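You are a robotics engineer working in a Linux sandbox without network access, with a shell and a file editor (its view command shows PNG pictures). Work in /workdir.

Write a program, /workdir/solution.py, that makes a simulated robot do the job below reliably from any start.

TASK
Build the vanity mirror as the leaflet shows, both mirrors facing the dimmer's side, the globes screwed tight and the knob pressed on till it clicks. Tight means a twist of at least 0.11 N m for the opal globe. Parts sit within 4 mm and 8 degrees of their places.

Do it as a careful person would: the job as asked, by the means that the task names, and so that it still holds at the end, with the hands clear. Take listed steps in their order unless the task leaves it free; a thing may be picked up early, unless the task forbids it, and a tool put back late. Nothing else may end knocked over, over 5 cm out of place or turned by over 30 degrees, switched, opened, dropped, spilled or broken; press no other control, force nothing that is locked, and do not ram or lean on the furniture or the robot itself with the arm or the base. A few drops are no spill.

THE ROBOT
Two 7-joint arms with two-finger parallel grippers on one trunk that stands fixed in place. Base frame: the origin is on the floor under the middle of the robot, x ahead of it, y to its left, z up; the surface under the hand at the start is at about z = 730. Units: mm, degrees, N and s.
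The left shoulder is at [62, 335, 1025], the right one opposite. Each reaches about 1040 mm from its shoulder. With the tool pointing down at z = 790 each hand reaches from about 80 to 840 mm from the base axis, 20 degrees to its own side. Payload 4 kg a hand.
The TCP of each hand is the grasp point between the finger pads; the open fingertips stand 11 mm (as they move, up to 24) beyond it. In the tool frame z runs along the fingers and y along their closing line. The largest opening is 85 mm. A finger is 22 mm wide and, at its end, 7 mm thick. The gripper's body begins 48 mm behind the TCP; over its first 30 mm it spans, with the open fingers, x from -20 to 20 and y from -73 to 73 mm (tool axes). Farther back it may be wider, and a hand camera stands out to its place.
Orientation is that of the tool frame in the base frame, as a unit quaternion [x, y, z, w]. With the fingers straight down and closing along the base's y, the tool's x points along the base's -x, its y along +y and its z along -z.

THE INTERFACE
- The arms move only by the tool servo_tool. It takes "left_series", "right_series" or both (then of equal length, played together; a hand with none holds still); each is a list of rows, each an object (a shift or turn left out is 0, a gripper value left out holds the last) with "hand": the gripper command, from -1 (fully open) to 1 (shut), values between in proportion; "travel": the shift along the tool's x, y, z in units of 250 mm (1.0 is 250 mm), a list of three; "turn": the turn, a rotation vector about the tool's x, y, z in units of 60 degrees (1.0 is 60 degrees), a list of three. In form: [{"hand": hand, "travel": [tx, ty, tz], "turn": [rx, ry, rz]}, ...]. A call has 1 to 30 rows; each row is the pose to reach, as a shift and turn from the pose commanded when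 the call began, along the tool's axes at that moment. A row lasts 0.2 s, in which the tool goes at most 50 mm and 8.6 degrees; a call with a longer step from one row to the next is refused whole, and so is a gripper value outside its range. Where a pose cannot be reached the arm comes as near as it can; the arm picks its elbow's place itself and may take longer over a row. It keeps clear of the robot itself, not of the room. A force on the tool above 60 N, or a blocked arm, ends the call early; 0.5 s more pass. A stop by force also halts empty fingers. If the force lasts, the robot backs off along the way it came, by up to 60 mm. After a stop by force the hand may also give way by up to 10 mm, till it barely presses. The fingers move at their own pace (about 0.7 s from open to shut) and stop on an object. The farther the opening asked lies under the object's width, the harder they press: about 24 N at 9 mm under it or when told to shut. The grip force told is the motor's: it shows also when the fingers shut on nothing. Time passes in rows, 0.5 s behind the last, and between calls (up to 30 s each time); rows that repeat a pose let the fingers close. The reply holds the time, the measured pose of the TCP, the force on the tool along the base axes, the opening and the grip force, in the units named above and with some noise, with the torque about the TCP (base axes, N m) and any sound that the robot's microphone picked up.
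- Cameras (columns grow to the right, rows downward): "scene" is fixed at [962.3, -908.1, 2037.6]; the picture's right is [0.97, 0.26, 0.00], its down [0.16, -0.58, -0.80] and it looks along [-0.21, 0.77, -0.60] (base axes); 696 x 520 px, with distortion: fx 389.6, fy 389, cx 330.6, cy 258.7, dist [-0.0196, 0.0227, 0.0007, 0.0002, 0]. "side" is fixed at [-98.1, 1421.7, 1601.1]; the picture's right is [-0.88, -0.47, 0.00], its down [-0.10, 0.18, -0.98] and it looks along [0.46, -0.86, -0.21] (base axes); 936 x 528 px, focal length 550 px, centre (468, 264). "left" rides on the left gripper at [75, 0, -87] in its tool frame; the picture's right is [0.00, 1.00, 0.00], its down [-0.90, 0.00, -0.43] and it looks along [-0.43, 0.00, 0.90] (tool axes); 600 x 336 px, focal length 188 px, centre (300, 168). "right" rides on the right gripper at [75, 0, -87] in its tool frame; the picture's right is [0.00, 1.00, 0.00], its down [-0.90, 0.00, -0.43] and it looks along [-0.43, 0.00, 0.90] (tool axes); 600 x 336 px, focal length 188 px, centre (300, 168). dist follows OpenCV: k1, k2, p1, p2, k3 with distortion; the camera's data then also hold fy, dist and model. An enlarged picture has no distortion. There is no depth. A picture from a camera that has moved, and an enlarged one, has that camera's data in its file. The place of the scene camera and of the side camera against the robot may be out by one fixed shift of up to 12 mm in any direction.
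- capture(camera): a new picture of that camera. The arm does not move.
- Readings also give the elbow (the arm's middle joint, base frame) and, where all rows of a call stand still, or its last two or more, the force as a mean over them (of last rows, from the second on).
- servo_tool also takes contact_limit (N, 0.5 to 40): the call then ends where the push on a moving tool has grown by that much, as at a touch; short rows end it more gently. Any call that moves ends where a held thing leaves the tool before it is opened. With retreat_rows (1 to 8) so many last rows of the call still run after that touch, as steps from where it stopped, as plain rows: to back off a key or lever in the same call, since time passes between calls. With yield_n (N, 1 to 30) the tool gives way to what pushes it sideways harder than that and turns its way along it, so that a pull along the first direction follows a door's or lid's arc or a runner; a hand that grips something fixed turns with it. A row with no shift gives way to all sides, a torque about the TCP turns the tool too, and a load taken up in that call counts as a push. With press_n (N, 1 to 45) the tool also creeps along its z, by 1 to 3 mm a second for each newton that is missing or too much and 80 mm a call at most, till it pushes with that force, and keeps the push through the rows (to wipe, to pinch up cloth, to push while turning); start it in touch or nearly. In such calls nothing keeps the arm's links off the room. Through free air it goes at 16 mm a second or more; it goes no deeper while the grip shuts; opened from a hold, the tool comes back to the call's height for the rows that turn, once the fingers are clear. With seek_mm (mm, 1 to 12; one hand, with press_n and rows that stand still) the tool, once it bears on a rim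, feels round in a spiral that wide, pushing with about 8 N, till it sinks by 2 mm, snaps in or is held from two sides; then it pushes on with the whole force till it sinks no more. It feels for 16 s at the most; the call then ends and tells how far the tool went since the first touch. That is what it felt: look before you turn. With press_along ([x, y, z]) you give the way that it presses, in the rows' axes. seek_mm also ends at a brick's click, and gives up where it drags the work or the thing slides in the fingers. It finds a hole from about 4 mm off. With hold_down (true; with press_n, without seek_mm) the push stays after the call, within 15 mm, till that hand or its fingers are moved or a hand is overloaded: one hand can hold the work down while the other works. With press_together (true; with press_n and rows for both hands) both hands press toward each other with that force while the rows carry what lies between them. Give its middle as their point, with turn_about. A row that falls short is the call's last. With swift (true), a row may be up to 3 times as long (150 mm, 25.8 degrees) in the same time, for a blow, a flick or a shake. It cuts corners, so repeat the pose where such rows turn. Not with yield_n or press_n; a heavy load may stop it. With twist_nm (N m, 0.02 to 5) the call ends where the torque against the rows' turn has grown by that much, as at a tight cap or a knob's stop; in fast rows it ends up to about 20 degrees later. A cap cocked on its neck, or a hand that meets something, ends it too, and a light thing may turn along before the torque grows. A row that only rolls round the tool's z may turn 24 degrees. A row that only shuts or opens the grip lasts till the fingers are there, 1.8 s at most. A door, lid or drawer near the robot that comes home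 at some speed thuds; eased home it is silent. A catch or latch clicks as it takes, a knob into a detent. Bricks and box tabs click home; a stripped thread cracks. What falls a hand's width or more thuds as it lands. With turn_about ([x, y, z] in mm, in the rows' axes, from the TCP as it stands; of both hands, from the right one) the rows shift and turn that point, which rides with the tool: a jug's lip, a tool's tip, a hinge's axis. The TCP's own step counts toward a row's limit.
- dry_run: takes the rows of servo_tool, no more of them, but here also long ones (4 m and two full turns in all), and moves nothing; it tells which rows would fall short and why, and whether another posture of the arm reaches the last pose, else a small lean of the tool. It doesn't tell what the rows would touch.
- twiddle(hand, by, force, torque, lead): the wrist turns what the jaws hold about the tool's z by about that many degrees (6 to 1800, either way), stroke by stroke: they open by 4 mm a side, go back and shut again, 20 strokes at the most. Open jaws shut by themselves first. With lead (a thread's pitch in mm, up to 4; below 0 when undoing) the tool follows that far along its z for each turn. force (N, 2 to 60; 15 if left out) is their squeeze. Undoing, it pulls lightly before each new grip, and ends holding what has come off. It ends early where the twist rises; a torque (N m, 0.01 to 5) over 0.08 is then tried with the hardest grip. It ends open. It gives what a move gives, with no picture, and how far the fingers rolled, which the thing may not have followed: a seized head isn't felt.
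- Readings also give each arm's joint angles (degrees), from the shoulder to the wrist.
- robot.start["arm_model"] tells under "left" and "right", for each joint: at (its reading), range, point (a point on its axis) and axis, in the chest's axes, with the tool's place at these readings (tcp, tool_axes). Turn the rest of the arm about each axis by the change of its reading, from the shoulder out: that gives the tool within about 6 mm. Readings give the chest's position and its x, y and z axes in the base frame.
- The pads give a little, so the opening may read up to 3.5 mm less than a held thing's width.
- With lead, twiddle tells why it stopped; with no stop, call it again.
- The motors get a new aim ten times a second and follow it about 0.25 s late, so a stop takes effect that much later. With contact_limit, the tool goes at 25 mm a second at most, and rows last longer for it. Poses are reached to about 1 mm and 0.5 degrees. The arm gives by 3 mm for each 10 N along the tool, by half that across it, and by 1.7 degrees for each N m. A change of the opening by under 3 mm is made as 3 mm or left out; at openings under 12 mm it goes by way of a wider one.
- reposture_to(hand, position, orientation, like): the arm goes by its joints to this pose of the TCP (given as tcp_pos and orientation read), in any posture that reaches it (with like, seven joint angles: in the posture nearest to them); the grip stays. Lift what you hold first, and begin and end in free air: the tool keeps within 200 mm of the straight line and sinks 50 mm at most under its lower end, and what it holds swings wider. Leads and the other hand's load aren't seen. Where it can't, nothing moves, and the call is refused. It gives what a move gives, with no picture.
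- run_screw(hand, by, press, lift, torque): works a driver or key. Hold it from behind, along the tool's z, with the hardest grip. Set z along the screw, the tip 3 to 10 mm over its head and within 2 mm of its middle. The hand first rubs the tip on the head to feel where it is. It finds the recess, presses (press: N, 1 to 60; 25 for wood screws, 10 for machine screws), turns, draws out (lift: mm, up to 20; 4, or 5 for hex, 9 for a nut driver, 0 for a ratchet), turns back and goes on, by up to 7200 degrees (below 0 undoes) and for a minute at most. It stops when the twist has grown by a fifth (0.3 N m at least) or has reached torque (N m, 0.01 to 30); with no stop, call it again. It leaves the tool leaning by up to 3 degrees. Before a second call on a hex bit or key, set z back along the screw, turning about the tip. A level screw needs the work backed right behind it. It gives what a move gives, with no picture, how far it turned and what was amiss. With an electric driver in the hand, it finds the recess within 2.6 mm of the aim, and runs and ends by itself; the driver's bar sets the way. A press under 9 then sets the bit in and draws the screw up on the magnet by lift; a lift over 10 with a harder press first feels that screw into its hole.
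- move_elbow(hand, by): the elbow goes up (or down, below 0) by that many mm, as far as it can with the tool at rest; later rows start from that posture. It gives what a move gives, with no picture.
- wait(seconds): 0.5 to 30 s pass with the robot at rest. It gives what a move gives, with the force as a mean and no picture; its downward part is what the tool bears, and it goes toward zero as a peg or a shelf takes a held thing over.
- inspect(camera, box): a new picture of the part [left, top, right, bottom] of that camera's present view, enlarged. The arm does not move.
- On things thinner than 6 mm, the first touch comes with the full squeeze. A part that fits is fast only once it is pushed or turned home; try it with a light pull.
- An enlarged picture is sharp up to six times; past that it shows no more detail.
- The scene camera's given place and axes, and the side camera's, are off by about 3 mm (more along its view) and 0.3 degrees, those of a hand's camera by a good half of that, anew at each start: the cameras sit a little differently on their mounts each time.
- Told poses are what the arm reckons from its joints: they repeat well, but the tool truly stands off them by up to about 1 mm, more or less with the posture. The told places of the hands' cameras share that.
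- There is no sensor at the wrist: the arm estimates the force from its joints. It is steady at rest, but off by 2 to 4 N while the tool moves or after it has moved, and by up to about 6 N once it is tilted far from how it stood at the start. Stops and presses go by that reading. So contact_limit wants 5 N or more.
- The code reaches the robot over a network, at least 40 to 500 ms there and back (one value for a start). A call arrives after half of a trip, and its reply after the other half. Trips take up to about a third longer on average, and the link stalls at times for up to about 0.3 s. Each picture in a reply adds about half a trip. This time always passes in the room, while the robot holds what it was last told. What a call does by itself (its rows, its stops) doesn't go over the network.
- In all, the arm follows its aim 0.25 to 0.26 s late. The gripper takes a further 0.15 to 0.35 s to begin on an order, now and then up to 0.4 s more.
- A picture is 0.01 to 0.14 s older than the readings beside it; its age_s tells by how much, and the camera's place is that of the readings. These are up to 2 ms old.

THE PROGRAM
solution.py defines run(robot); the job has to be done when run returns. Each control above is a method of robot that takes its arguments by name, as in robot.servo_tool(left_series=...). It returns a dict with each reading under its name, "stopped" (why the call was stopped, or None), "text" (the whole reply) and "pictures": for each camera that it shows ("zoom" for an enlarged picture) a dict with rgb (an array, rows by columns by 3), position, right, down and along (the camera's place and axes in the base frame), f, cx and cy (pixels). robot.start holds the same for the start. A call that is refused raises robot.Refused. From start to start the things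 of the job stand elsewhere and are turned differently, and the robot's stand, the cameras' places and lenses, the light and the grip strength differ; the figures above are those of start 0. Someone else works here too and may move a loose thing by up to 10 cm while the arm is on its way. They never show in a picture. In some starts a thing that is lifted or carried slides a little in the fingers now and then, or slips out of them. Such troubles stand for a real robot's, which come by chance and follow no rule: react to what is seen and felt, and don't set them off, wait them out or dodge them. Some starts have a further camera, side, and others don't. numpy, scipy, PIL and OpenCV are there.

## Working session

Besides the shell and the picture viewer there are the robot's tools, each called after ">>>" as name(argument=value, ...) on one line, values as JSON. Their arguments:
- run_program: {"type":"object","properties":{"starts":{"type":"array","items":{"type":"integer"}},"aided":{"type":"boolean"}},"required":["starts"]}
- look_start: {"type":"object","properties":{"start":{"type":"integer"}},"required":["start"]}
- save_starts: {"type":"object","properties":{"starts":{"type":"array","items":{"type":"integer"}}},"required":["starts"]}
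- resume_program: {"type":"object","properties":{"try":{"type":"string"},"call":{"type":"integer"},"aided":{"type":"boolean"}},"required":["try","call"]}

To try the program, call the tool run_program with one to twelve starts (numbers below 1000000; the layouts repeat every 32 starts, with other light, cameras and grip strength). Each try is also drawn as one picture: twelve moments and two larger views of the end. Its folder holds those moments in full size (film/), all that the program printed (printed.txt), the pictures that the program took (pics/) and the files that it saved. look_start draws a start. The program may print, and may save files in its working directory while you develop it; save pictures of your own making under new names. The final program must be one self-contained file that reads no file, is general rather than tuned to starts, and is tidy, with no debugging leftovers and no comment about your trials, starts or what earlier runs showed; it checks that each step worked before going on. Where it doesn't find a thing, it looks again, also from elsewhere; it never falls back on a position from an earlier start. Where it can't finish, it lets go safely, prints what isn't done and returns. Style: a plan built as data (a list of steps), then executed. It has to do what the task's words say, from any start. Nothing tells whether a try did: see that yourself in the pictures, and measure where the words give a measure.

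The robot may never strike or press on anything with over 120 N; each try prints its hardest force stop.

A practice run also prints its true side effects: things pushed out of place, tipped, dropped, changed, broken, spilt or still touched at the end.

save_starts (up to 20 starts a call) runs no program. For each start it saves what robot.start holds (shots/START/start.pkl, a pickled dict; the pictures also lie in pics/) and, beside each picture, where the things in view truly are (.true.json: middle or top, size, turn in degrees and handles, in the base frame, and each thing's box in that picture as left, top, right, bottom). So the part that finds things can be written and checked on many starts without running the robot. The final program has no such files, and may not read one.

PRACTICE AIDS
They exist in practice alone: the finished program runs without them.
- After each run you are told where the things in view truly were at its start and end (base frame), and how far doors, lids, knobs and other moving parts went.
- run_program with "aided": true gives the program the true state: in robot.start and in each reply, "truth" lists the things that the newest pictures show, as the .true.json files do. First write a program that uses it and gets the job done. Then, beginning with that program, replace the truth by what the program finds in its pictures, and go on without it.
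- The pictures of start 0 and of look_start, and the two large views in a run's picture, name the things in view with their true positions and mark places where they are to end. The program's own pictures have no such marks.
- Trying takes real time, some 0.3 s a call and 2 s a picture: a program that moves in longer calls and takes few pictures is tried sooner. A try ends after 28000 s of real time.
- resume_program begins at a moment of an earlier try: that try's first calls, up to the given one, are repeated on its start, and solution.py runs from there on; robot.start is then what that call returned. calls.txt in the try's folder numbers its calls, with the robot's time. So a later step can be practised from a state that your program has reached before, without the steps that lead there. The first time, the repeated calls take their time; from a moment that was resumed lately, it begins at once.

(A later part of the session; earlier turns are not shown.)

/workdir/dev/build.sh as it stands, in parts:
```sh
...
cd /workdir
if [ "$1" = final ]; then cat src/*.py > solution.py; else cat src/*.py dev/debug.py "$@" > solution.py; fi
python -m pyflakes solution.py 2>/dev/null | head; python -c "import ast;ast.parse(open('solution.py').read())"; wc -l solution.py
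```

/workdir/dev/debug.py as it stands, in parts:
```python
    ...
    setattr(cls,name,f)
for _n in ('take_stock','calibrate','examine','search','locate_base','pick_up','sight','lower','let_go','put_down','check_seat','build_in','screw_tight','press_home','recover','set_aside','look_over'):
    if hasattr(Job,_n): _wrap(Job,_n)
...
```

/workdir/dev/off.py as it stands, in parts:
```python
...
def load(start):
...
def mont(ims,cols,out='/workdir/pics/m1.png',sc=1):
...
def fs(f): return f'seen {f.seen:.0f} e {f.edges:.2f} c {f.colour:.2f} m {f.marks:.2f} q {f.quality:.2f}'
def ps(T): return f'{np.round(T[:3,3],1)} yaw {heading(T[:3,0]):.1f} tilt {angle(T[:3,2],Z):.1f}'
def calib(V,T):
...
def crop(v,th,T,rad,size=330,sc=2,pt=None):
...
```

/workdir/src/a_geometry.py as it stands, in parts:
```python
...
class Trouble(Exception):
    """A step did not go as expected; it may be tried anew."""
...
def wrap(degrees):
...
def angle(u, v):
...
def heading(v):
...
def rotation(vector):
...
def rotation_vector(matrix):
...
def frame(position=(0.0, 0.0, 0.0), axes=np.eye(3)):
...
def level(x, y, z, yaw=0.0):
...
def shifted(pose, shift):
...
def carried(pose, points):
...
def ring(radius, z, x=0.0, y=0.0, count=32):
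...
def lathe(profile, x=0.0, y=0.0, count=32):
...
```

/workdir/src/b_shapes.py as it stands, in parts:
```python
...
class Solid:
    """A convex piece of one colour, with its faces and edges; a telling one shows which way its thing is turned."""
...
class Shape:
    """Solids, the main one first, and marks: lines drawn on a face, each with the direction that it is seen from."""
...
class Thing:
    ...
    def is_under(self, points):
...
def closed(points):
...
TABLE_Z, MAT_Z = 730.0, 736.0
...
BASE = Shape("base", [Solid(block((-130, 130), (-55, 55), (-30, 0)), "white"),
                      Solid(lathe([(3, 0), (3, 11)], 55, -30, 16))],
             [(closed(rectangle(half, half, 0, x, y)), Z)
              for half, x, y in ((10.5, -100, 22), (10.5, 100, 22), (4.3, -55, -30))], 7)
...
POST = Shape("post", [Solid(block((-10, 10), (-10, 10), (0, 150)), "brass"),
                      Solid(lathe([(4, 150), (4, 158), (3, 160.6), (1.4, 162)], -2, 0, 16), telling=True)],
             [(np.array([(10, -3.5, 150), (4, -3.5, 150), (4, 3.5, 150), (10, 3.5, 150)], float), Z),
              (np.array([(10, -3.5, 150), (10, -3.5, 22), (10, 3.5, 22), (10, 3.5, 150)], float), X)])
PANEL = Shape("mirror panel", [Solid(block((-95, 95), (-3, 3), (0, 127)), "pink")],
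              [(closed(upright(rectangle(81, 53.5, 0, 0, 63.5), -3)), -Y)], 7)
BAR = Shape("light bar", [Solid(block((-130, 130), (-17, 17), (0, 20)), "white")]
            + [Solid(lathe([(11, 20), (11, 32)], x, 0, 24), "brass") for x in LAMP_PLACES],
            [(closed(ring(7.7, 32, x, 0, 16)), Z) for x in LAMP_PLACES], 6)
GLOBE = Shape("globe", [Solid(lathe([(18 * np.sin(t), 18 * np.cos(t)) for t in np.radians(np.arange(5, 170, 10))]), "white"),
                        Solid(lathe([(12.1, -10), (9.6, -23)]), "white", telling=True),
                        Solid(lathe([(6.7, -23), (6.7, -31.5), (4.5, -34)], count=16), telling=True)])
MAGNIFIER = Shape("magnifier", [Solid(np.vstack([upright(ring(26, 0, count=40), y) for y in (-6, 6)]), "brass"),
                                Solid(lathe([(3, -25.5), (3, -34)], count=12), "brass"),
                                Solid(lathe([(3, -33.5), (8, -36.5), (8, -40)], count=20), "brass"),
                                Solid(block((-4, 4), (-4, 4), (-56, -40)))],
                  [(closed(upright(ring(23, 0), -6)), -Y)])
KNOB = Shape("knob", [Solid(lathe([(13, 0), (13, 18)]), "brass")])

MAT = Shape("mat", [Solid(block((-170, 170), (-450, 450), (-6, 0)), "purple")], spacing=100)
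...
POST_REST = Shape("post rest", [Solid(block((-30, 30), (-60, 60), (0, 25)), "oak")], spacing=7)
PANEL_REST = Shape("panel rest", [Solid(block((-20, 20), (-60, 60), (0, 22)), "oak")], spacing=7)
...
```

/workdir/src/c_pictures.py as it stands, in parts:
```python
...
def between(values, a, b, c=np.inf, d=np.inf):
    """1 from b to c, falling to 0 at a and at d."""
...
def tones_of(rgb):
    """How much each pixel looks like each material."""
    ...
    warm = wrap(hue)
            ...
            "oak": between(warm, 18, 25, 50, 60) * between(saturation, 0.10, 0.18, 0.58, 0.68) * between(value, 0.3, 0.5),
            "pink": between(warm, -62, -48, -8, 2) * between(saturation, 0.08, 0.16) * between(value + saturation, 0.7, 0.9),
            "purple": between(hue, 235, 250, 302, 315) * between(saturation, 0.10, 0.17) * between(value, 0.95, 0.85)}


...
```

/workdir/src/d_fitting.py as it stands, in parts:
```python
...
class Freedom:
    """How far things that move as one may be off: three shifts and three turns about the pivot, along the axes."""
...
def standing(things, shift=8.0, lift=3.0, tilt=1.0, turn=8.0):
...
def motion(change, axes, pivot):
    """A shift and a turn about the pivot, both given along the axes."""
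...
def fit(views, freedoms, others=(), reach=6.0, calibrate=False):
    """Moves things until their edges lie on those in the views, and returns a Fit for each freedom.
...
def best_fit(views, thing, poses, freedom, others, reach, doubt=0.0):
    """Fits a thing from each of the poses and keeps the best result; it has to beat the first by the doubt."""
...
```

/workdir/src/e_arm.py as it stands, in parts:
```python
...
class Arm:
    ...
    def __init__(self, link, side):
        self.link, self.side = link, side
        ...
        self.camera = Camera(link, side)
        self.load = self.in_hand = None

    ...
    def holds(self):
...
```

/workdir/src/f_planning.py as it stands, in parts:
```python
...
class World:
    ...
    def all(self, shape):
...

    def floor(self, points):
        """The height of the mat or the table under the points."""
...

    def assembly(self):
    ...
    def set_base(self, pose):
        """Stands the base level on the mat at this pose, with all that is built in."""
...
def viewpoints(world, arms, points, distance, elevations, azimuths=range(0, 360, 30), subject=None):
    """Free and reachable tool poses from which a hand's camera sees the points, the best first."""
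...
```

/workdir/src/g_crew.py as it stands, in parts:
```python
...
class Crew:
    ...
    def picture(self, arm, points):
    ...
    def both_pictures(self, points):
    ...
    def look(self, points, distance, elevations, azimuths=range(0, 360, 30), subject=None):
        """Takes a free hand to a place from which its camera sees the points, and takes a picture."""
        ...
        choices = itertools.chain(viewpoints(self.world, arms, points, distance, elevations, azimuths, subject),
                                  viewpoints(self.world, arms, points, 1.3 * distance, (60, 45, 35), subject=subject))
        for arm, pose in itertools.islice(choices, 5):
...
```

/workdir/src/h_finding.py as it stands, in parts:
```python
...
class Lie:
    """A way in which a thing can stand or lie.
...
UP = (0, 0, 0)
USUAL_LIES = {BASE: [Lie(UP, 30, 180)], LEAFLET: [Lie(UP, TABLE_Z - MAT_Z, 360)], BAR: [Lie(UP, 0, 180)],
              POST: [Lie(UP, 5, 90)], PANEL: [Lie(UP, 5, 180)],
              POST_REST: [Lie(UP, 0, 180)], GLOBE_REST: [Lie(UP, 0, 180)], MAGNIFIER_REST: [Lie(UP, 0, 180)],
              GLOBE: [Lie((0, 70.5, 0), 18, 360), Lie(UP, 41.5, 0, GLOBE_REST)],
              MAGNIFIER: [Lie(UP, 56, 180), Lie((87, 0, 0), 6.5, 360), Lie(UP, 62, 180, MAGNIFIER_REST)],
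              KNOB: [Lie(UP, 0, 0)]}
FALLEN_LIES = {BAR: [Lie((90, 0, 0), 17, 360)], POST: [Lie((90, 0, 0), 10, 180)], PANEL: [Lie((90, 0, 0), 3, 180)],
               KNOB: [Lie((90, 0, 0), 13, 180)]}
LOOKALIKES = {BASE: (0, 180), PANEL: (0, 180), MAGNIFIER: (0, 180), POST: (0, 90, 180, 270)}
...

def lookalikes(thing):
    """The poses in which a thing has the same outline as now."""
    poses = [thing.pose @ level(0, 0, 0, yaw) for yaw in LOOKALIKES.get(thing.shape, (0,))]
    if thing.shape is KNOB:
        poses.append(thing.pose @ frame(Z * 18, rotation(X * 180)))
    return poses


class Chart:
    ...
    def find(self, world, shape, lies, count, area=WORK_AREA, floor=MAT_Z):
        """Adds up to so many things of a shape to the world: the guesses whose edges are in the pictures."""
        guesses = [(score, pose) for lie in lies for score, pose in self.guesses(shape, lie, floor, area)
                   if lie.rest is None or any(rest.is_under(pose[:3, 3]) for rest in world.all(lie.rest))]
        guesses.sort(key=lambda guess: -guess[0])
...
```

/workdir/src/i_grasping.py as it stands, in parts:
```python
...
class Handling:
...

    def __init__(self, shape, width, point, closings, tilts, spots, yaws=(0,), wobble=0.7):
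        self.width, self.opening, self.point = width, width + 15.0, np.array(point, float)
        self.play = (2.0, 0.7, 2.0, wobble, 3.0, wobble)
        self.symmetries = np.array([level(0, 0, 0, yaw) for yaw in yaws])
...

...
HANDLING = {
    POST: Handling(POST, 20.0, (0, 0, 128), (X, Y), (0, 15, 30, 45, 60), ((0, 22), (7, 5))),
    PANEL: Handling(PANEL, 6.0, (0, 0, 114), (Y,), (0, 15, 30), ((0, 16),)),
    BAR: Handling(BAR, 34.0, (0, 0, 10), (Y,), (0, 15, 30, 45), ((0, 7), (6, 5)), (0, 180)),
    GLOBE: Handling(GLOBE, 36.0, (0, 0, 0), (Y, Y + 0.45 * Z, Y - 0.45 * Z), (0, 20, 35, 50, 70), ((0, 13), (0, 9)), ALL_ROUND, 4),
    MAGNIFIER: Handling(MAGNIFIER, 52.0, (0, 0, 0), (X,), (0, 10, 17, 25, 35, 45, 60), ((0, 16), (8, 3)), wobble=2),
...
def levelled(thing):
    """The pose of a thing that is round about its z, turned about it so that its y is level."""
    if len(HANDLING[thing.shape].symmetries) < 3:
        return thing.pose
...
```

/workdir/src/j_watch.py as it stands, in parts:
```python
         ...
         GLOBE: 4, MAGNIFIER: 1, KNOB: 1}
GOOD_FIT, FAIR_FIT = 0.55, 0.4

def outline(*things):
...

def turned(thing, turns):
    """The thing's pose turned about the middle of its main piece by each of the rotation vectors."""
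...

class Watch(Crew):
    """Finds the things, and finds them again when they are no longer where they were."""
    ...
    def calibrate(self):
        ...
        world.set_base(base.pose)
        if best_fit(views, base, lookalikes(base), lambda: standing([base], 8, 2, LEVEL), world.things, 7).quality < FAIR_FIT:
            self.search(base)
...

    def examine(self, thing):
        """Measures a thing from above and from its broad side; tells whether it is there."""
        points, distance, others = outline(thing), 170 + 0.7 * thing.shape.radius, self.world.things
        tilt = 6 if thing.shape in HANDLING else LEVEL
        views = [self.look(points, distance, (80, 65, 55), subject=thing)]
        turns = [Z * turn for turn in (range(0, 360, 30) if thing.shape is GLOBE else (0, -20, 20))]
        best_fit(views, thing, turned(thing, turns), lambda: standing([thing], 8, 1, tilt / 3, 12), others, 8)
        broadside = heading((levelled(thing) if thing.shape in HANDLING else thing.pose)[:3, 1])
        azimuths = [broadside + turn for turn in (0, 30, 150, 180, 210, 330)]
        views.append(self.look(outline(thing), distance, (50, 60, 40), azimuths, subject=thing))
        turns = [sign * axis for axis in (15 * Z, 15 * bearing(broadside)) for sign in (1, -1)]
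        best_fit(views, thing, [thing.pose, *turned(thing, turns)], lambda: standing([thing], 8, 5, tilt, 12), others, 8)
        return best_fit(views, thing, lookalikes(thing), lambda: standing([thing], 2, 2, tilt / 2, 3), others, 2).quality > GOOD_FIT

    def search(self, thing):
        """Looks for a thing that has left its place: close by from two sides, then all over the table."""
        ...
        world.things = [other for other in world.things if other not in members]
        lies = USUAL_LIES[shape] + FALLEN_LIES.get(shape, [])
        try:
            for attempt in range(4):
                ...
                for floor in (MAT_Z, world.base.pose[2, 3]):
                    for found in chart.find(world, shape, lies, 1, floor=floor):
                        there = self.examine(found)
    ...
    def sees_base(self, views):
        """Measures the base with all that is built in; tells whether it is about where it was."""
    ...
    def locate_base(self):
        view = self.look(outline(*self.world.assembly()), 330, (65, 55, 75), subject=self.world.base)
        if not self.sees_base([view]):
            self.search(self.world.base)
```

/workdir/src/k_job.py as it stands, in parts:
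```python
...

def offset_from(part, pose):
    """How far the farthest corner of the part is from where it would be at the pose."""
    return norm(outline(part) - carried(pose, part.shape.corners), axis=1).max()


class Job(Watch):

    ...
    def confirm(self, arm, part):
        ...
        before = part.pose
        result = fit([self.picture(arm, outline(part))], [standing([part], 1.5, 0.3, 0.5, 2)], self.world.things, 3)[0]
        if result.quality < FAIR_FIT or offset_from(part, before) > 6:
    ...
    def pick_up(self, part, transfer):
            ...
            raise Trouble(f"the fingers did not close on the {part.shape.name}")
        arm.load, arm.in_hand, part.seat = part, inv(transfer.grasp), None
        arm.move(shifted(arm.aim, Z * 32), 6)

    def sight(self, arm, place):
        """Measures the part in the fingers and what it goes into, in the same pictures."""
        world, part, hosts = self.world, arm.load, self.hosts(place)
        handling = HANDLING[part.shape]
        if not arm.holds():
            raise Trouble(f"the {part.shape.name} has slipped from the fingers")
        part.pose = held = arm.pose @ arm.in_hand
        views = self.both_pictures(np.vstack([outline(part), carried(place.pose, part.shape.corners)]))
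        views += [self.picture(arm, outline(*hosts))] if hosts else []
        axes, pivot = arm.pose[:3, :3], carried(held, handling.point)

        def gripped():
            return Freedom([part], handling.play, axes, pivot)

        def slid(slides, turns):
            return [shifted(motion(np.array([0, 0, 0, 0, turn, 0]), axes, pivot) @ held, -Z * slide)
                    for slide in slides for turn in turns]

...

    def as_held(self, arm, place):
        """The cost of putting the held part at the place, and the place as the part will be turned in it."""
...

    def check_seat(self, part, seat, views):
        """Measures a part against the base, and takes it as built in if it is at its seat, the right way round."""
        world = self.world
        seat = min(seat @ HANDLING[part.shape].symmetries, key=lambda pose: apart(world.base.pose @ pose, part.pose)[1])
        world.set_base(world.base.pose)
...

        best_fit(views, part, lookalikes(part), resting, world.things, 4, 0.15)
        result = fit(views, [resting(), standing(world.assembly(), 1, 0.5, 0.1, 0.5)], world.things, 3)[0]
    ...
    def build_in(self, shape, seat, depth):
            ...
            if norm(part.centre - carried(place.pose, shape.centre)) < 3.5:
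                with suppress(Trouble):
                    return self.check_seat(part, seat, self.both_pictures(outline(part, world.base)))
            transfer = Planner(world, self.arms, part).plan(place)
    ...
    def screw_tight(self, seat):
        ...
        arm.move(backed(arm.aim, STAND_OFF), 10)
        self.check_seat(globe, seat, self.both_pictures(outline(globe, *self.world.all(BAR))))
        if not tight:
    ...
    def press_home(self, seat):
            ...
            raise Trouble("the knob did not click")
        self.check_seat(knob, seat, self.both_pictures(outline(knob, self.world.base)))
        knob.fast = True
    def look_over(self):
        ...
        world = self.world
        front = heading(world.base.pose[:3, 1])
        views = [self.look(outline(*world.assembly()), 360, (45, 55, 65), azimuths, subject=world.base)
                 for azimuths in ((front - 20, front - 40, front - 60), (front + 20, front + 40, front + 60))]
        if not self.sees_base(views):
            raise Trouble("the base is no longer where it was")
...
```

View /workdir/pics/m1.png

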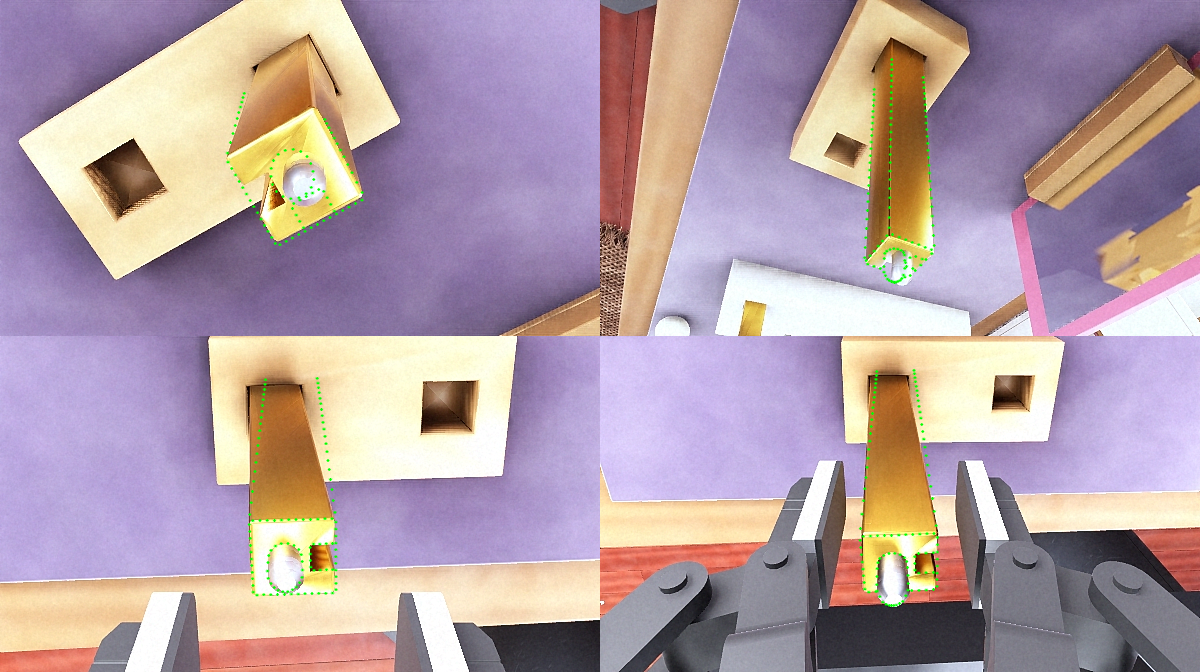

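```bash
cd /workdir && python - <<'EOF'
def sub(f,a,b,n=1):
    s=open(f).read(); assert a in s,(f,a); open(f,'w').write(s.replace(a,b,n))
sub('src/b_shapes.py','''KNOB = Shape("knob", [Solid(lathe([(13, 0), (13, 18)]), "brass")])''','''KNOB = Shape("knob", [Solid(lathe([(13, 0), (13, 18)]), "brass")], [(closed(ring(3.4, 0, count=12)), -Z)])''')
sub('src/c_pictures.py','''"pink": between(warm, -62, -48, -8, 2) * between(saturation, 0.08, 0.16) * between(value + saturation, 0.7, 0.9),''',
 '''"pink": np.maximum(between(warm, -62, -48, -8, 2) * between(saturation, 0.08, 0.16)
                               * between(value + saturation, 0.7, 0.9), glare),''')
sub('src/h_finding.py','''FALLEN_LIES = {BAR: [Lie((90, 0, 0), 17, 360)], POST: [Lie((90, 0, 0), 10, 180)], PANEL: [Lie((90, 0, 0), 3, 180)],
               KNOB: [Lie((90, 0, 0), 13, 180)]}''','''OTHER_LIES = {BAR: [Lie((90, 0, 0), 17, 360)], POST: [Lie(UP, 0, 90), Lie((90, 0, 0), 10, 360)],
              PANEL: [Lie((90, 0, 0), 3, 180)], KNOB: [Lie((0, 90, 0), 13, 180)]}''')
sub('src/h_finding.py','''def lookalikes(thing):
    """The poses in which a thing has the same outline as now."""
    poses = [thing.pose @ level(0, 0, 0, yaw) for yaw in LOOKALIKES.get(thing.shape, (0,))]
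    if thing.shape is KNOB:
        poses.append(thing.pose @ frame(Z * 18, rotation(X * 180)))
    return poses
''','''def all_lies(shape):
    return USUAL_LIES[shape] + OTHER_LIES.get(shape, [])


def lookalikes(shape, *poses):
    """The poses, each followed by those in which the shape has the same outline."""
    turns = [level(0, 0, 0, yaw) for yaw in LOOKALIKES.get(shape, (0,))]
    turns += [frame(Z * 18, rotation(Y * 180))] * (shape is KNOB)
    return [pose @ turn for pose in poses for turn in turns]
''')
s=open('src/j_watch.py').read()
s=s.replace('lookalikes(base)','lookalikes(BASE, base.pose)').replace('        lies = USUAL_LIES[shape] + FALLEN_LIES.get(shape, [])\n','').replace('chart.find(world, shape, lies, 1,','chart.find(world, shape, all_lies(shape), 1,')
s=s.replace('''class Watch(Crew):''','''def settled(thing, floor):
    """The poses near the present one in which the thing rests squarely on the floor."""
    poses = []
    for lie in all_lies(thing.shape):
        turns = [pose[:3, :3] @ rotation(lie.turn).T for pose in lookalikes(thing.shape, levelled(thing))]
        turn = max(turns, key=lambda matrix: round(matrix[2, 2], 3))
        if angle(turn[:, 2], Z) < 25:
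            pose = lie.pose(0, 0, floor, heading(turn[:, 0]))
            poses.append(shifted(pose, (thing.centre - carried(pose, thing.shape.centre)) * (1, 1, 0)))
    return poses


def measure(views, thing, world):
    """Fits a thing as resting squarely, unless it fits clearly better askew or at another height."""
    shape, floor = thing.shape, world.floor(thing.centre)
    squarely = settled(thing, floor)
    askew = best_fit(views, thing, lookalikes(shape, *turned(thing, (0 * Z, 15 * Z, -15 * Z))),
                     lambda: standing([thing], 8, 5, 6, 12), world.things, 8)
    askew_pose = thing.pose
    squarely += settled(thing, floor)
    if squarely:
        square = best_fit(views, thing, lookalikes(shape, *squarely), lambda: standing([thing], 6, 0.4, 0.1, 8), world.things, 6)
        if square.merit > askew.merit - 0.06 or shape is BASE:
            return square
    thing.pose = askew_pose
    return askew


def measure_held(views, arm, world):
    """Fits the part in the fingers, where it may have slid along the pads or turned between them."""
    part, play = arm.load, np.array(HANDLING[arm.load.shape].play)
    gripped = arm.pose @ arm.as_gripped
    axes, pivot = arm.pose[:3, :3], carried(gripped, HANDLING[part.shape].point)
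    moved = arm.pose @ arm.in_hand @ inv(gripped)
    change = np.concatenate([(carried(moved, pivot) - pivot) @ axes, rotation_vector(moved[:3, :3]) @ axes]) * (play > 1)

    def freedom():
        return Freedom([part], play, axes, carried(part.pose, HANDLING[part.shape].point))

    def slid(slides, turns):
        return [motion(change + (-slide * axes[2, 0], 0, -slide * axes[2, 2], 0, turn, 0), axes, pivot) @ gripped
                for slide in slides for turn in turns]

    starts = slid((0, 6, -6), (0,)) + slid((0,), (5, -5))
    result = best_fit(views, part, starts, freedom, world.things, 3.5, 0.08)
    if result.quality < GOOD_FIT or offset_from(part, starts[0]) > 4:
        starts = [part.pose] + slid((-8, 0, 8, 16), (0, 9, -9, 20, -20, 35, -35))
        result = best_fit(views, part, starts, freedom, world.things, 5, 0.08)
    return result, freedom()


class Watch(Crew):''')
a=s.index('    def examine('); b=s.index('    def search(')
s=s[:a]+'''    def examine(self, thing):
        """Measures a thing from above and from its broad side; tells whether it is there."""
        distance = 170 + 0.7 * thing.shape.radius
        views = [self.look(outline(thing), distance, (80, 65, 55), subject=thing)]
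        if thing.shape is GLOBE:
            best_fit(views, thing, turned(thing, [Z * turn for turn in range(0, 360, 30)]),
                     lambda: standing([thing], 8, 1, 2, 12), self.world.things, 8)
        azimuths = [heading(levelled(thing)[:3, 1]) + turn for turn in (0, 30, 150, 180, 210, 330)]
        views.append(self.look(outline(thing), distance, (50, 60, 40), azimuths, subject=thing))
        return measure(views, thing, self.world).quality > GOOD_FIT

'''+s[b:]
s=s.replace('''def turned(thing, turns):''','''def offset_from(part, pose):
    """How far the farthest corner of the part is from where it would be at the pose."""
    return norm(outline(part) - carried(pose, part.shape.corners), axis=1).max()


def turned(thing, turns):''')
open('src/j_watch.py','w').write(s)
s=open('src/k_job.py').read()
a=s.index('def offset_from'); b=s.index('class Job')
s=s[:a]+s[b:]
a=s.index('    def sight('); b=s.index('    def as_held(')
s=s[:a]+'''    def sight(self, arm, place):
        """Measures the part in the fingers and what it goes into, in the same pictures."""
        world, part, hosts = self.world, arm.load, self.hosts(place)
        if not arm.holds():
            raise Trouble(f"the {part.shape.name} has slipped from the fingers")
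        part.pose = arm.pose @ arm.in_hand
        views = self.both_pictures(np.vstack([outline(part), carried(place.pose, part.shape.corners)]))
        views += [self.picture(arm, outline(*hosts))] if hosts else []
        result, gripped = measure_held(views, arm, world)
        if result.quality < POOR_FIT:
            raise Trouble(f"the {part.shape.name} is not seen well in the fingers")
        world.set_base(world.base.pose)
        if hosts and fit(views, [gripped, standing(hosts, 3, 0.7, 0.1, 1.5)], world.things, 3.5)[1].quality < FAIR_FIT:
            raise Trouble(f"the {hosts[0].shape.name} is no longer where it was")
        arm.in_hand = inv(arm.pose) @ part.pose

'''+s[b:]
s=s.replace('''        arm.load, arm.in_hand, part.seat = part, inv(transfer.grasp), None
''','''        arm.load, part.seat = part, None
        arm.in_hand = arm.as_gripped = inv(transfer.grasp)
''').replace('lookalikes(part)','lookalikes(part.shape, part.pose)').replace('standing([part], 1.5, 0.3, 0.5, 2)','standing([part], 1.5, 0.2, 0.1, 2)')
open('src/k_job.py','w').write(s)
sub('src/j_watch.py','GOOD_FIT, FAIR_FIT = 0.55, 0.4','GOOD_FIT, FAIR_FIT, POOR_FIT = 0.55, 0.4, 0.3')
sub('src/e_arm.py','self.load = self.in_hand = None','self.load = self.in_hand = self.as_gripped = None')
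sub('src/i_grasping.py','yaws=(0,), wobble=0.7','yaws=(0,), wobble=0.15')
sub('src/i_grasping.py','(2.0, 0.7, 2.0, wobble','(2.0, 0.5, 2.0, wobble')
sub('src/i_grasping.py','if len(HANDLING[thing.shape].symmetries) < 3:','if thing.shape not in (GLOBE, KNOB):')
EOF
export PYTHONPATH=$PYTHONPATH:/workdir/dev; cat > /tmp/t4.py <<'EOF'
from off import *
rng=np.random.default_rng(0)
for st in map(int,sys.argv[1:]):
    V,T,arms=load(st); b,p0,f=calib(V,T)
    w=World(); w.things=T; w.mat=w.all(MAT)[0]; w.base=b
    sv=[v for v in V if v.tag=='survey']; out=[]
    for th in T:
        vs=[v for v in V if v.tag=='close' and v.thing is not None and v.thing['centre']==th.raw['centre']]
        if len(vs)<2: continue
        c=np.array(th.raw['centre']); sh=th.shape
        lie=USUAL_LIES[sh][0]
        if sh is GLOBE and th.raw['tilt']<20: lie=USUAL_LIES[sh][1]
        if sh is MAGNIFIER and th.raw['tilt']>20: lie=USUAL_LIES[sh][1]
        yaw=th.raw['yaw']+rng.normal()*4+rng.choice(LOOKALIKES.get(sh,(0,)))
        yaws=range(0,360,30) if (sh is GLOBE or th.raw['tilt']>30) else [yaw]
        P=[lie.pose(0,0,MAT_Z+rng.normal()*2,y) for y in yaws]; e=rng.normal(size=3)*2
        P=[shifted(p,(c+e-carried(p,sh.centre))*(1,1,0)) for p in P]
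        th.pose=P[0]
        if len(P)>1: best_fit(vs[:1],th,P,lambda:standing([th],8,1,2,12),T,8)
        t0=time.process_time(); r=measure(vs,th,w)
        dy=wrap(heading(th.pose[:3,0])-th.raw['yaw']) if sh not in(GLOBE,KNOB) else 0
        if sh is BAR: dy=(dy+90)%180-90
        er=th.centre-c; dt=angle(th.pose[:3,2],Z)-th.raw['tilt']
        bad=norm(er)>2.5 or abs(dy)>2 or abs(dt)>2 or r.quality<0.62
        out.append(f"{sh.name[:5]} q{r.quality:.2f} m{r.marks:.2f}"+(f" **{np.round(er,1)} dy{dy:.0f} t{th.raw['tilt']}{dt:+.0f}" if bad else ''))
    print(st,' | '.join(out),flush=True)
EOF
(python /tmp/t4.py 1 2 3 5 6 > /tmp/o1 &  python /tmp/t4.py 7 8 9 10 15 > /tmp/o2; wait); cat /tmp/o1 /tmp/o2
```

```text
1 post q0.62 m0.87 **[-0.4 -0.8 -0.1] dy1 t0+0 | post q0.71 m0.84 **[ 0.4 -1.7 -4.4] dy-2 t0+0 | mirro q0.81 m0.90 | light q0.80 m0.78 | magni q0.69 m0.50 | globe q0.84 m0.84 | globe q0.91 m0.84 | globe q0.91 m0.85 | globe q0.83 m0.88 | knob q0.93 m0.50
2 post q0.68 m0.87 | post q0.59 m0.88 **[ 0.7  0.4 -0. ] dy-1 t0+0 | mirro q0.68 m0.50 | light q0.80 m0.84 | magni q0.74 m0.50 | globe q0.89 m0.77 | globe q0.85 m0.82 | globe q0.87 m0.83 | knob q0.78 m0.50
3 post q0.65 m0.83 | post q0.76 m0.84 **[ 1.9 -1.1 -4.5] dy-1 t0+0 | mirro q0.81 m0.92 | light q0.71 m0.72 | magni q0.68 m0.88 | globe q0.85 m0.80 | globe q0.91 m0.84 | globe q0.88 m0.80 | globe q0.88 m0.85 | knob q0.79 m0.50 **[-1.   0.7 -0.8] dy0 t19-5
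5 post q0.71 m0.79 **[ 0.1 -1.8 -4.5] dy-0 t0+0 | post q0.75 m0.85 **[ 0.6 -1.3 -4.5] dy-1 t0+0 | mirro q0.83 m0.50 **[-0.4 -0.2  0.4] dy180 t0+0 | light q0.86 m0.83 | magni q0.75 m0.50 **[-1.1  0.1 -0.1] dy-180 t0+0 | globe q0.88 m0.83 | globe q0.87 m0.79 | globe q0.84 m0.79 | globe q0.92 m0.89 | knob q0.92 m0.50
6 post q0.64 m0.85 | post q0.75 m0.80 **[-1.2 -1.9 -4.4] dy-0 t0+0 | mirro q0.89 m0.89 | light q0.81 m0.80 | magni q0.80 m0.91 | globe q0.84 m0.84 | globe q0.93 m0.78 | globe q0.88 m0.71 | globe q0.86 m0.82 | knob q0.77 m0.50
7 post q0.77 m0.84 | post q0.83 m0.83 | mirro q0.85 m0.83 | light q0.82 m0.80 | magni q0.89 m0.50 | globe q0.92 m0.83 | globe q0.88 m0.86 | globe q0.89 m0.74 | globe q0.78 m0.82 | knob q0.82 m0.50
8 post q0.57 m0.82 **[-0.4 -0.3 -0. ] dy2 t0+0 | post q0.76 m0.89 | mirro q0.71 m0.50 | light q0.74 m0.73 | magni q0.83 m0.97 | globe q0.89 m0.79 | globe q0.82 m0.77 | globe q0.84 m0.87 | globe q0.86 m0.83 | knob q0.92 m0.50
9 post q0.71 m0.79 **[ 0.9 -1.9 -4.5] dy-0 t0+0 | post q0.80 m0.86 **[-2.1 -1.8 -4.5] dy-0 t0+0 | mirro q0.84 m0.50 **[-0.9 -0.3  0.4] dy180 t0+0 | light q0.87 m0.85 | magni q0.76 m0.50 | globe q0.82 m0.84 | globe q0.94 m0.92 | globe q0.84 m0.85 | globe q0.89 m0.85 | knob q0.77 m0.50
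10 post q0.86 m0.84 | post q0.73 m0.80 **[ 1.1  1.5 -4.2] dy-1 t0+0 | mirro q0.83 m0.50 | light q0.79 m0.80 | magni q0.84 m0.50 | globe q0.93 m0.87 | globe q0.86 m0.80 | globe q0.89 m0.92 | globe q0.88 m0.85 | knob q0.80 m0.50
15 post q0.63 m0.86 | post q0.77 m0.78 **[ 0.8 -2.4 -4.4] dy2 t0+0 | mirro q0.91 m0.89 | light q0.84 m0.81 | magni q0.73 m0.77 | globe q0.91 m0.81 | globe q0.69 m0.57 **[-0.1  1.2 -2.4] dy0 t110-26 | globe q0.92 m0.84 | globe q0.90 m0.87 | knob q0.78 m0.50
```

```bash
cd /workdir && export PYTHONPATH=$PYTHONPATH:/workdir/dev; cat > /tmp/t5.py <<'EOF'
from off import *
ims=[]
for st,sh,k in ((5,POST,1),(9,POST,1),(5,PANEL,0),(5,MAGNIFIER,0),(9,PANEL,0),(15,GLOBE,1)):
    V,T,arms=load(st); b,p0,f=calib(V,T)
    th=[t for t in T if t.shape is sh][k]
    vs=[v for v in V if v.tag=='close' and v.thing is not None and v.thing['centre']==th.raw['centre']]
    if sh is not GLOBE: print(fs(fit(vs,[standing([th],3,.2,.05,2)],T,3)[0]),ps(th.pose))
    ims+=[crop(v,th,T,sh.radius*.6 if sh is POST else sh.radius*1.3,300,2,carried(th.pose,(0,0,130)) if sh is POST else None) for v in vs]
mont(ims,4)
EOF
python /tmp/t5.py
```

```text
seen 639 e 0.80 c 0.68 m 0.85 q 0.69 [509.8 324.8 740.9] yaw 179.1 tilt 0.0
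seen 476 e 0.85 c 0.65 m 0.93 q 0.73 [451.2 253.4 741. ] yaw 178.9 tilt 0.0
seen 927 e 0.96 c 0.65 m 0.50 q 0.82 [664.6 409.9 740.5] yaw -90.2 tilt 0.0
seen 382 e 0.91 c 0.56 m 0.50 q 0.75 [4.129e+02 1.000e-01 7.860e+02] yaw -22.0 tilt 0.0
seen 910 e 0.89 c 0.89 m 0.50 q 0.85 [608.1 335.7 740.5] yaw -91.2 tilt 0.0
```

View /workdir/pics/m1.png

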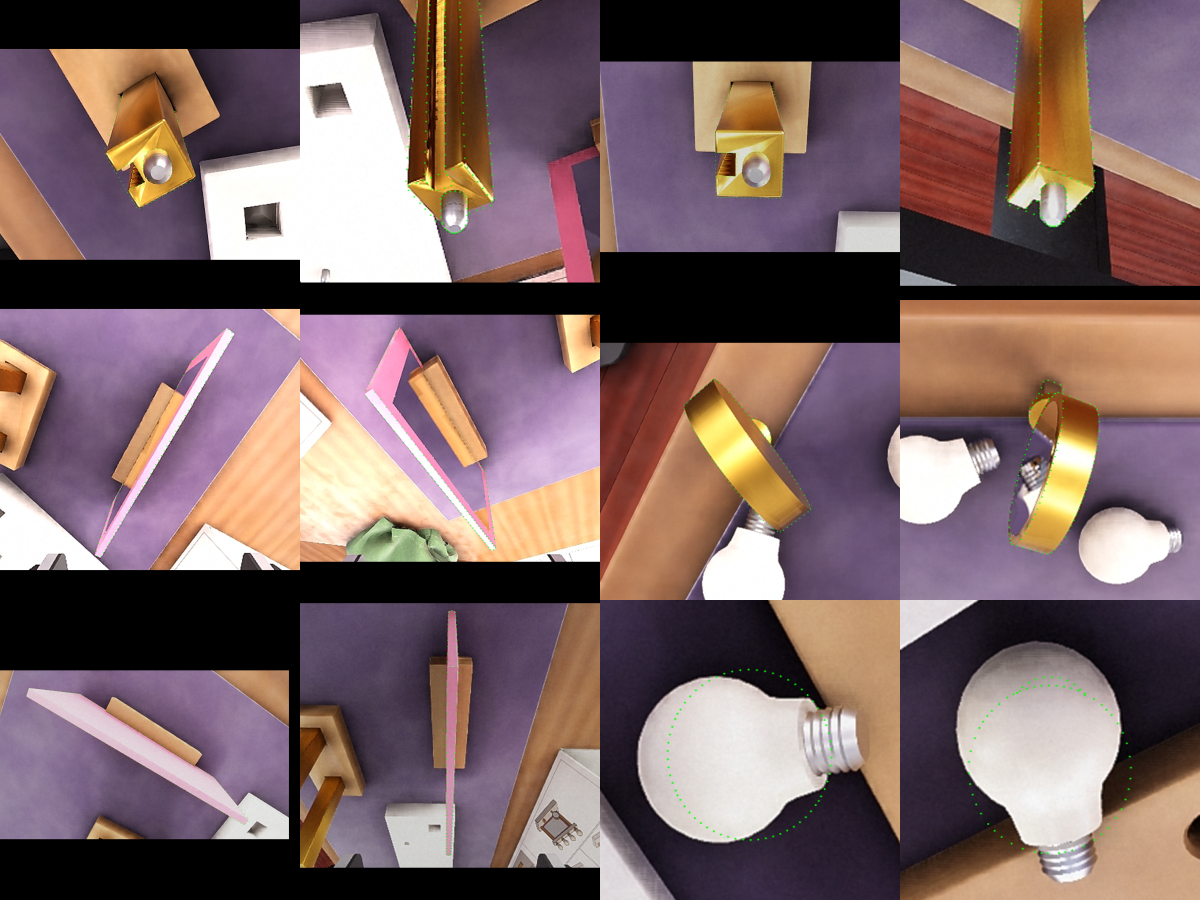

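```bash
cd /workdir && python - <<'EOF'
def sub(f,a,b,n=1):
    s=open(f).read(); assert a in s,(f,a); open(f,'w').write(s.replace(a,b,n))
sub('src/h_finding.py','POST: [Lie(UP, 5, 90)], PANEL: [Lie(UP, 5, 180)],','POST: [Lie(UP, 5, 90, POST_REST)], PANEL: [Lie(UP, 5, 180, PANEL_REST)],')
sub('src/h_finding.py','if lie.rest is None or any(rest.is_under(pose[:3, 3]) for rest in world.all(lie.rest))]','if not world.all(lie.rest) or world.has_under(lie.rest, pose[:3, 3])]')
sub('src/f_planning.py','''    def floor(self, points):''','''    def has_under(self, shape, point):
        return any(thing.is_under(point) for thing in self.all(shape))

    def floor(self, points):''')
sub('src/j_watch.py','''def settled(thing, floor):
    """The poses near the present one in which the thing rests squarely on the floor."""
    poses = []
    for lie in all_lies(thing.shape):
''','''def settled(thing, world):
    """The poses near the present one in which the thing rests squarely, in its rest or on the floor."""
    poses, lies = [], all_lies(thing.shape)
    for lie in [lie for lie in lies if world.has_under(lie.rest, thing.centre)] or [lie for lie in lies if not lie.rest]:
''')
sub('src/j_watch.py','lie.pose(0, 0, floor, heading','lie.pose(0, 0, world.floor(thing.centre), heading')
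sub('src/j_watch.py','''    shape, floor = thing.shape, world.floor(thing.centre)
    squarely = settled(thing, floor)
    askew = best_fit(views, thing, lookalikes(shape, *turned(thing, (0 * Z, 15 * Z, -15 * Z))),
                     lambda: standing([thing], 8, 5, 6, 12), world.things, 8)
    askew_pose = thing.pose
    squarely += settled(thing, floor)
''','''    shape, squarely = thing.shape, settled(thing, world)
    turns = [0 * Z, 15 * Z, -15 * Z]
    turns += [tilt * levelled(thing)[:3, 1] for tilt in (-20, 20, 40) if shape in (GLOBE, KNOB)]
    askew = best_fit(views, thing, lookalikes(shape, *turned(thing, turns)),
                     lambda: standing([thing], 8, 5, 6, 12), world.things, 8)
    askew_pose = thing.pose
    squarely += settled(thing, world)
''')
sub('src/g_crew.py','''                                  viewpoints(self.world, arms, points, 1.3 * distance, (60, 45, 35), subject=subject))''',
'''                                  viewpoints(self.world, arms, points, 1.3 * distance, (60, 45, 35), azimuths, subject),
                                  viewpoints(self.world, arms, points, 1.3 * distance, (60, 45, 35), subject=subject))''')
sub('src/j_watch.py','''        view = self.look(outline(*self.world.assembly()), 330, (65, 55, 75), subject=self.world.base)
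        if not self.sees_base([view]):
            self.search(self.world.base)
''','''        points = outline(*self.world.assembly())
        if not (self.sees_base(self.both_pictures(points))
                or self.sees_base([self.look(points, 330, (65, 55, 75), subject=self.world.base)])):
            self.search(self.world.base)

    def front_view(self, part, turns=(0, 25, -25, 50, -50, 180, 205, 155)):
        """A picture of a part and the base from the dimmer's side or, failing that, from behind."""
        base = self.world.base
        return self.look(outline(part, base), 320, (50, 40, 60), [heading(base.pose[:3, 1]) + turn for turn in turns], part)
''')
sub('src/k_job.py','''                with suppress(Trouble):
                    return self.check_seat(part, seat, self.both_pictures(outline(part, world.base)))''','''                with suppress(Trouble):
                    return self.check_seat(part, seat)''')
sub('src/k_job.py','return self.check_seat(part, seat, self.both_pictures(outline(part, world.base)))','return self.check_seat(part, seat)')
sub('src/k_job.py','''    def check_seat(self, part, seat, views):
        """Measures a part against the base, and takes it as built in if it is at its seat, the right way round."""
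        world = self.world
''','''    def check_seat(self, part, seat, views=None):
        """Measures a part against the base, and takes it as built in if it is at its seat, the right way round."""
        world = self.world
        if views is None:
            views = self.both_pictures(outline(part, *world.all(BAR) * (part.shape is GLOBE) or [world.base]))
            views += [self.front_view(part)] if part.shape in (PANEL, MAGNIFIER) else []
''')
sub('src/k_job.py','self.check_seat(globe, seat, self.both_pictures(outline(globe, *self.world.all(BAR))))','self.check_seat(globe, seat)')
sub('src/k_job.py','self.check_seat(knob, seat, self.both_pictures(outline(knob, self.world.base)))','self.check_seat(knob, seat)')
sub('src/k_job.py','''        front = heading(world.base.pose[:3, 1])
        views = [self.look(outline(*world.assembly()), 360, (45, 55, 65), azimuths, subject=world.base)
                 for azimuths in ((front - 20, front - 40, front - 60), (front + 20, front + 40, front + 60))]
''','''        front = heading(world.base.pose[:3, 1])
        views = [self.look(outline(*world.assembly()), 360, (45, 55, 65), front + side * np.array([20, 40, 60, 80]), world.base)
                 for side in (1, -1)]
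''')
sub('dev/debug.py',"'look_over')","'look_over','front_view')")
EOF
export PYTHONPATH=$PYTHONPATH:/workdir/dev; (python /tmp/t4.py 1 2 3 5 6 > /tmp/o1 &  python /tmp/t4.py 7 8 9 10 15 > /tmp/o2; wait); cat /tmp/o1 /tmp/o2 | tr '|' '\n' | grep '\*\*'; dev/build.sh
```

```text
1 post q0.62 m0.87 **[-0.4 -0.8 -0.1] dy1 t0+0 
2 post q0.70 m0.76 **[-0.7 -1.1 -4.5] dy-0 t0+0 
 post q0.60 m0.87 **[ 0.6  0.4 -0.4] dy-2 t0+0 
 knob q0.79 m0.50 **[-1.   0.7 -0.8] dy0 t19-5
 mirro q0.83 m0.50 **[-0.4 -0.2  0.4] dy180 t0+0 
 magni q0.75 m0.50 **[-1.1  0.1 -0.1] dy-180 t0+0 
 knob q0.85 m0.50 **[-1.1  1.3 -0.2] dy0 t0+3
8 post q0.57 m0.82 **[-0.4 -0.3 -0. ] dy2 t0+0 
 mirro q0.81 m0.50 **[-1.2 -0.6  1.5] dy180 t0+1 
1892 solution.py
```

>>> run_program(starts=[1,2,3,5], aided=true)

```text
start 1: the program ran to its end; ended at 626 s after 277 calls; force stops 0; side effects: none; picture: runs/014_start1/film.png
truly, at the start (base frame, mm): vanity mirror base middle [582.0, 162.0, 756.0], turned -69.0 degrees; grooved post middle [457.0, 408.0, 822.0], turned -89.0 degrees; grooved post middle [458.0, 338.0, 822.0], turned -179.0 degrees; mirror panel middle [612.0, 425.0, 804.0], turned -89.0 degrees; light bar middle [670.0, -144.0, 752.0], turned -89.0 degrees; round magnifier middle [520.0, -303.0, 777.0], turned 7.0 degrees; opal globe middle [410.0, -57.0, 750.0], turned -115.0 degrees; opal globe middle [475.0, -61.0, 750.0], turned 36.0 degrees; opal globe middle [576.0, -251.0, 769.0], turned -60.0 degrees; opal globe middle [764.0, -127.0, 744.0], turned 147.0 degrees; dimmer knob middle [421.0, 8.0, 745.0], turned 14.0 degrees; purple work mat middle [546.0, 144.0, 733.0], turned -89.0 degrees; oak magnifier rest middle [466.0, -177.0, 747.0],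 turned -89.0 degrees; oak post rest middle [458.0, 373.0, 748.0], turned -89.0 degrees; oak globe rest middle [575.0, -146.0, 745.0], turned -89.0 degrees; oak mirror rest middle [612.0, 425.0, 747.0], turned -89.0 degrees
truly, at the end (base frame, mm): vanity mirror base middle [582.0, 162.0, 756.0], turned -69.0 degrees; grooved post middle [637.0, 75.0, 825.0], turned 111.0 degrees; grooved post middle [567.0, 263.0, 825.0], turned -70.0 degrees; mirror panel middle [602.0, 170.0, 829.0], turned -69.0 degrees; light bar middle [602.0, 169.0, 910.0], turned -69.0 degrees; round magnifier middle [520.0, -303.0, 777.0], turned 7.0 degrees; opal globe middle [590.0, 202.0, 947.0], turned -111.0 degrees; opal globe middle [475.0, -61.0, 750.0], turned 36.0 degrees; opal globe middle [565.0, 267.0, 941.0], turned 80.0 degrees; opal globe middle [764.0, -127.0, 744.0], turned 147.0 degrees; dimmer knob middle [421.0, 8.0, 745.0], turned 14.0 degrees; oak post rest middle [457.0, 373.0, 748.0], turned -89.0 degrees
screw globe 2 tight: the right hand did not get through: it fell short
screw globe 2 tight: the right hand did not get through: it fell short
screw globe 2 tight: the right hand did not get through: it fell short
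real 264 cpu 37 views 131

start 2: the program ran to its end; ended at 1512 s after 628 calls; force stops 0; side effects: none; picture: runs/014_start2/film.png
truly, at the start (base frame, mm): vanity mirror base middle [442.0, 85.0, 756.0], turned -14.0 degrees; grooved post middle [342.0, 344.0, 822.0], turned -89.0 degrees; grooved post middle [342.0, 274.0, 822.0], turned -179.0 degrees; mirror panel middle [497.0, 361.0, 804.0], turned -89.0 degrees; light bar middle [438.0, -385.0, 750.0], turned 6.0 degrees; round magnifier middle [395.0, -211.0, 777.0], turned -55.0 degrees; opal globe middle [367.0, -48.0, 750.0], turned -60.0 degrees; opal globe middle [486.0, -56.0, 750.0], turned -140.0 degrees; opal globe middle [526.0, -167.0, 750.0], turned 34.0 degrees; opal globe middle [627.0, -301.0, 744.0], turned 43.0 degrees; dimmer knob middle [589.0, -215.0, 745.0], turned -33.0 degrees; oak globe rest middle [458.0, -209.0, 745.0], turned -89.0 degrees; purple work mat middle [430.0, 80.0, 733.0], turned -89.0 degrees; vanity mirror leaflet middle [743.0, 70.0, 863.0], turned -90.0 degrees; oak mirror rest middle [497.0, 361.0, 747.0], turned -89.0 degrees; oak magnifier rest middle [348.0, -240.0, 747.0], turned -89.0 degrees
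truly, at the end (base frame, mm): vanity mirror base middle [442.0, 85.0, 756.0], turned -14.0 degrees; grooved post middle [544.0, 82.0, 825.0], turned 166.0 degrees; grooved post middle [350.0, 129.0, 825.0], turned -14.0 degrees; mirror panel middle [447.0, 106.0, 829.0], turned -13.0 degrees; light bar middle [447.0, 106.0, 910.0], turned -13.0 degrees; round magnifier middle [382.0, 68.0, 791.0], turned -14.0 degrees; opal globe middle [413.0, 114.0, 941.0], turned 43.0 degrees; opal globe middle [549.0, 82.0, 941.0], turned -48.0 degrees; opal globe middle [345.0, 130.0, 941.0], turned -109.0 degrees; opal globe middle [481.0, 98.0, 941.0], turned -141.0 degrees; dimmer knob middle [488.0, 42.0, 775.0], turned -50.0 degrees
look the work over: the post is not seen at its place
look the work over: the post is not seen at its place
all done
real 659 cpu 97 views 298

start 3: the program ran to its end; ended at 102 s after 59 calls; force stops 0; side effects: none; picture: runs/014_start3/film.png
truly, at the start (base frame, mm): vanity mirror base middle [575.0, 36.0, 756.0], turned 164.0 degrees; grooved post middle [514.0, 328.0, 822.0], turned -90.0 degrees; grooved post middle [514.0, 258.0, 822.0], turned 180.0 degrees; mirror panel middle [669.0, 343.0, 804.0], turned -90.0 degrees; light bar middle [697.0, -353.0, 752.0], turned -80.0 degrees; round magnifier middle [497.0, -139.0, 777.0], turned 33.0 degrees; opal globe middle [441.0, -284.0, 750.0], turned 136.0 degrees; opal globe middle [571.0, -185.0, 750.0], turned -132.0 degrees; opal globe middle [749.0, -145.0, 750.0], turned -53.0 degrees; opal globe middle [683.0, -105.0, 750.0], turned 138.0 degrees; dimmer knob middle [421.0, -126.0, 743.0], turned -114.0 degrees; purple work mat middle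 [599.0, 63.0, 733.0], turned -90.0 degrees; oak magnifier rest middle [514.0, -257.0, 747.0], turned -90.0 degrees; oak post rest middle [514.0, 293.0, 748.0], turned -90.0 degrees; oak globe rest middle [624.0, -227.0, 745.0], turned -90.0 degrees; oak mirror rest middle [669.0, 343.0, 747.0], turned -90.0 degrees
truly, at the end (base frame, mm): vanity mirror base middle [575.0, 36.0, 756.0], turned 164.0 degrees; grooved post middle [514.0, 328.0, 822.0], turned -90.0 degrees; grooved post middle [514.0, 258.0, 822.0], turned 180.0 degrees; mirror panel middle [669.0, 343.0, 804.0], turned -90.0 degrees; light bar middle [697.0, -353.0, 752.0], turned -80.0 degrees; round magnifier middle [497.0, -139.0, 777.0], turned 33.0 degrees; opal globe middle [441.0, -284.0, 750.0], turned 136.0 degrees; opal globe middle [571.0, -185.0, 750.0], turned -132.0 degrees; opal globe middle [749.0, -145.0, 750.0], turned -53.0 degrees; opal globe middle [683.0, -105.0, 750.0], turned 138.0 degrees; dimmer knob middle [421.0, -126.0, 743.0], turned -114.0 degrees
find the parts: no camera could be brought to the spot
find the parts: no camera could be brought to the spot
find the parts: no camera could be brought to the spot
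real 35 cpu 1 views 18

start 5: the program ran to its end; ended at 383 s after 236 calls; force stops 0; side effects: none; picture: runs/014_start5/film.png
truly, at the start (base frame, mm): vanity mirror base middle [621.0, 181.0, 756.0], turned -21.0 degrees; grooved post middle [510.0, 395.0, 822.0], turned -90.0 degrees; grooved post middle [510.0, 325.0, 822.0], turned 180.0 degrees; mirror panel middle [665.0, 410.0, 804.0], turned -90.0 degrees; light bar middle [757.0, -210.0, 752.0], turned -57.0 degrees; round magnifier middle [414.0, 0.0, 771.0], turned -22.0 degrees; opal globe middle [724.0, 20.0, 750.0], turned -110.0 degrees; opal globe middle [481.0, 39.0, 750.0], turned 80.0 degrees; opal globe middle [440.0, -47.0, 750.0], turned 102.0 degrees; opal globe middle [527.0, -122.0, 750.0], turned -87.0 degrees; dimmer knob middle [719.0, -47.0, 745.0], turned 36.0 degrees; oak magnifier rest middle [510.0, -190.0, 747.0], turned -90.0 degrees; oak globe rest middle [620.0, -160.0, 745.0], turned -90.0 degrees; oak post rest middle [510.0, 360.0, 748.0], turned -90.0 degrees; purple work mat middle [595.0, 130.0, 733.0], turned -90.0 degrees; oak mirror rest middle [665.0, 410.0, 747.0], turned -90.0 degrees
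truly, at the end (base frame, mm): vanity mirror base middle [661.0, 170.0, 756.0], turned -22.0 degrees; grooved post middle [577.0, 228.0, 825.0], turned -22.0 degrees; grooved post middle [762.0, 153.0, 825.0], turned 158.0 degrees; mirror panel middle [665.0, 410.0, 804.0], turned -90.0 degrees; light bar middle [757.0, -210.0, 752.0], turned -57.0 degrees; round magnifier middle [414.0, 0.0, 771.0], turned -22.0 degrees; opal globe middle [726.0, 20.0, 750.0], turned -90.0 degrees; opal globe middle [479.0, 40.0, 750.0], turned 100.0 degrees; opal globe middle [438.0, -48.0, 750.0], turned 122.0 degrees; opal globe middle [529.0, -122.0, 750.0], turned -66.0 degrees; dimmer knob middle [719.0, -47.0, 745.0], turned 36.0 degrees; vanity mirror leaflet middle [947.0, 134.0, 863.0], turned -95.0 degrees; purple work mat middle [595.0, 130.0, 733.0], turned -90.0 degrees; oak mirror rest middle [665.0, 410.0, 747.0], turned -90.0 degrees; oak post rest middle [510.0, 360.0, 748.0], turned -90.0 degrees; oak globe rest middle [620.0, -160.0, 745.0], turned -90.0 degrees
find the parts: not found: leaflet
stand the second post in the base: the post is not seen at its place
stand the second post in the base: the base is no longer where it was
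stand the second post in the base: the post is not seen at its place
real 187 cpu 37 views 118
```

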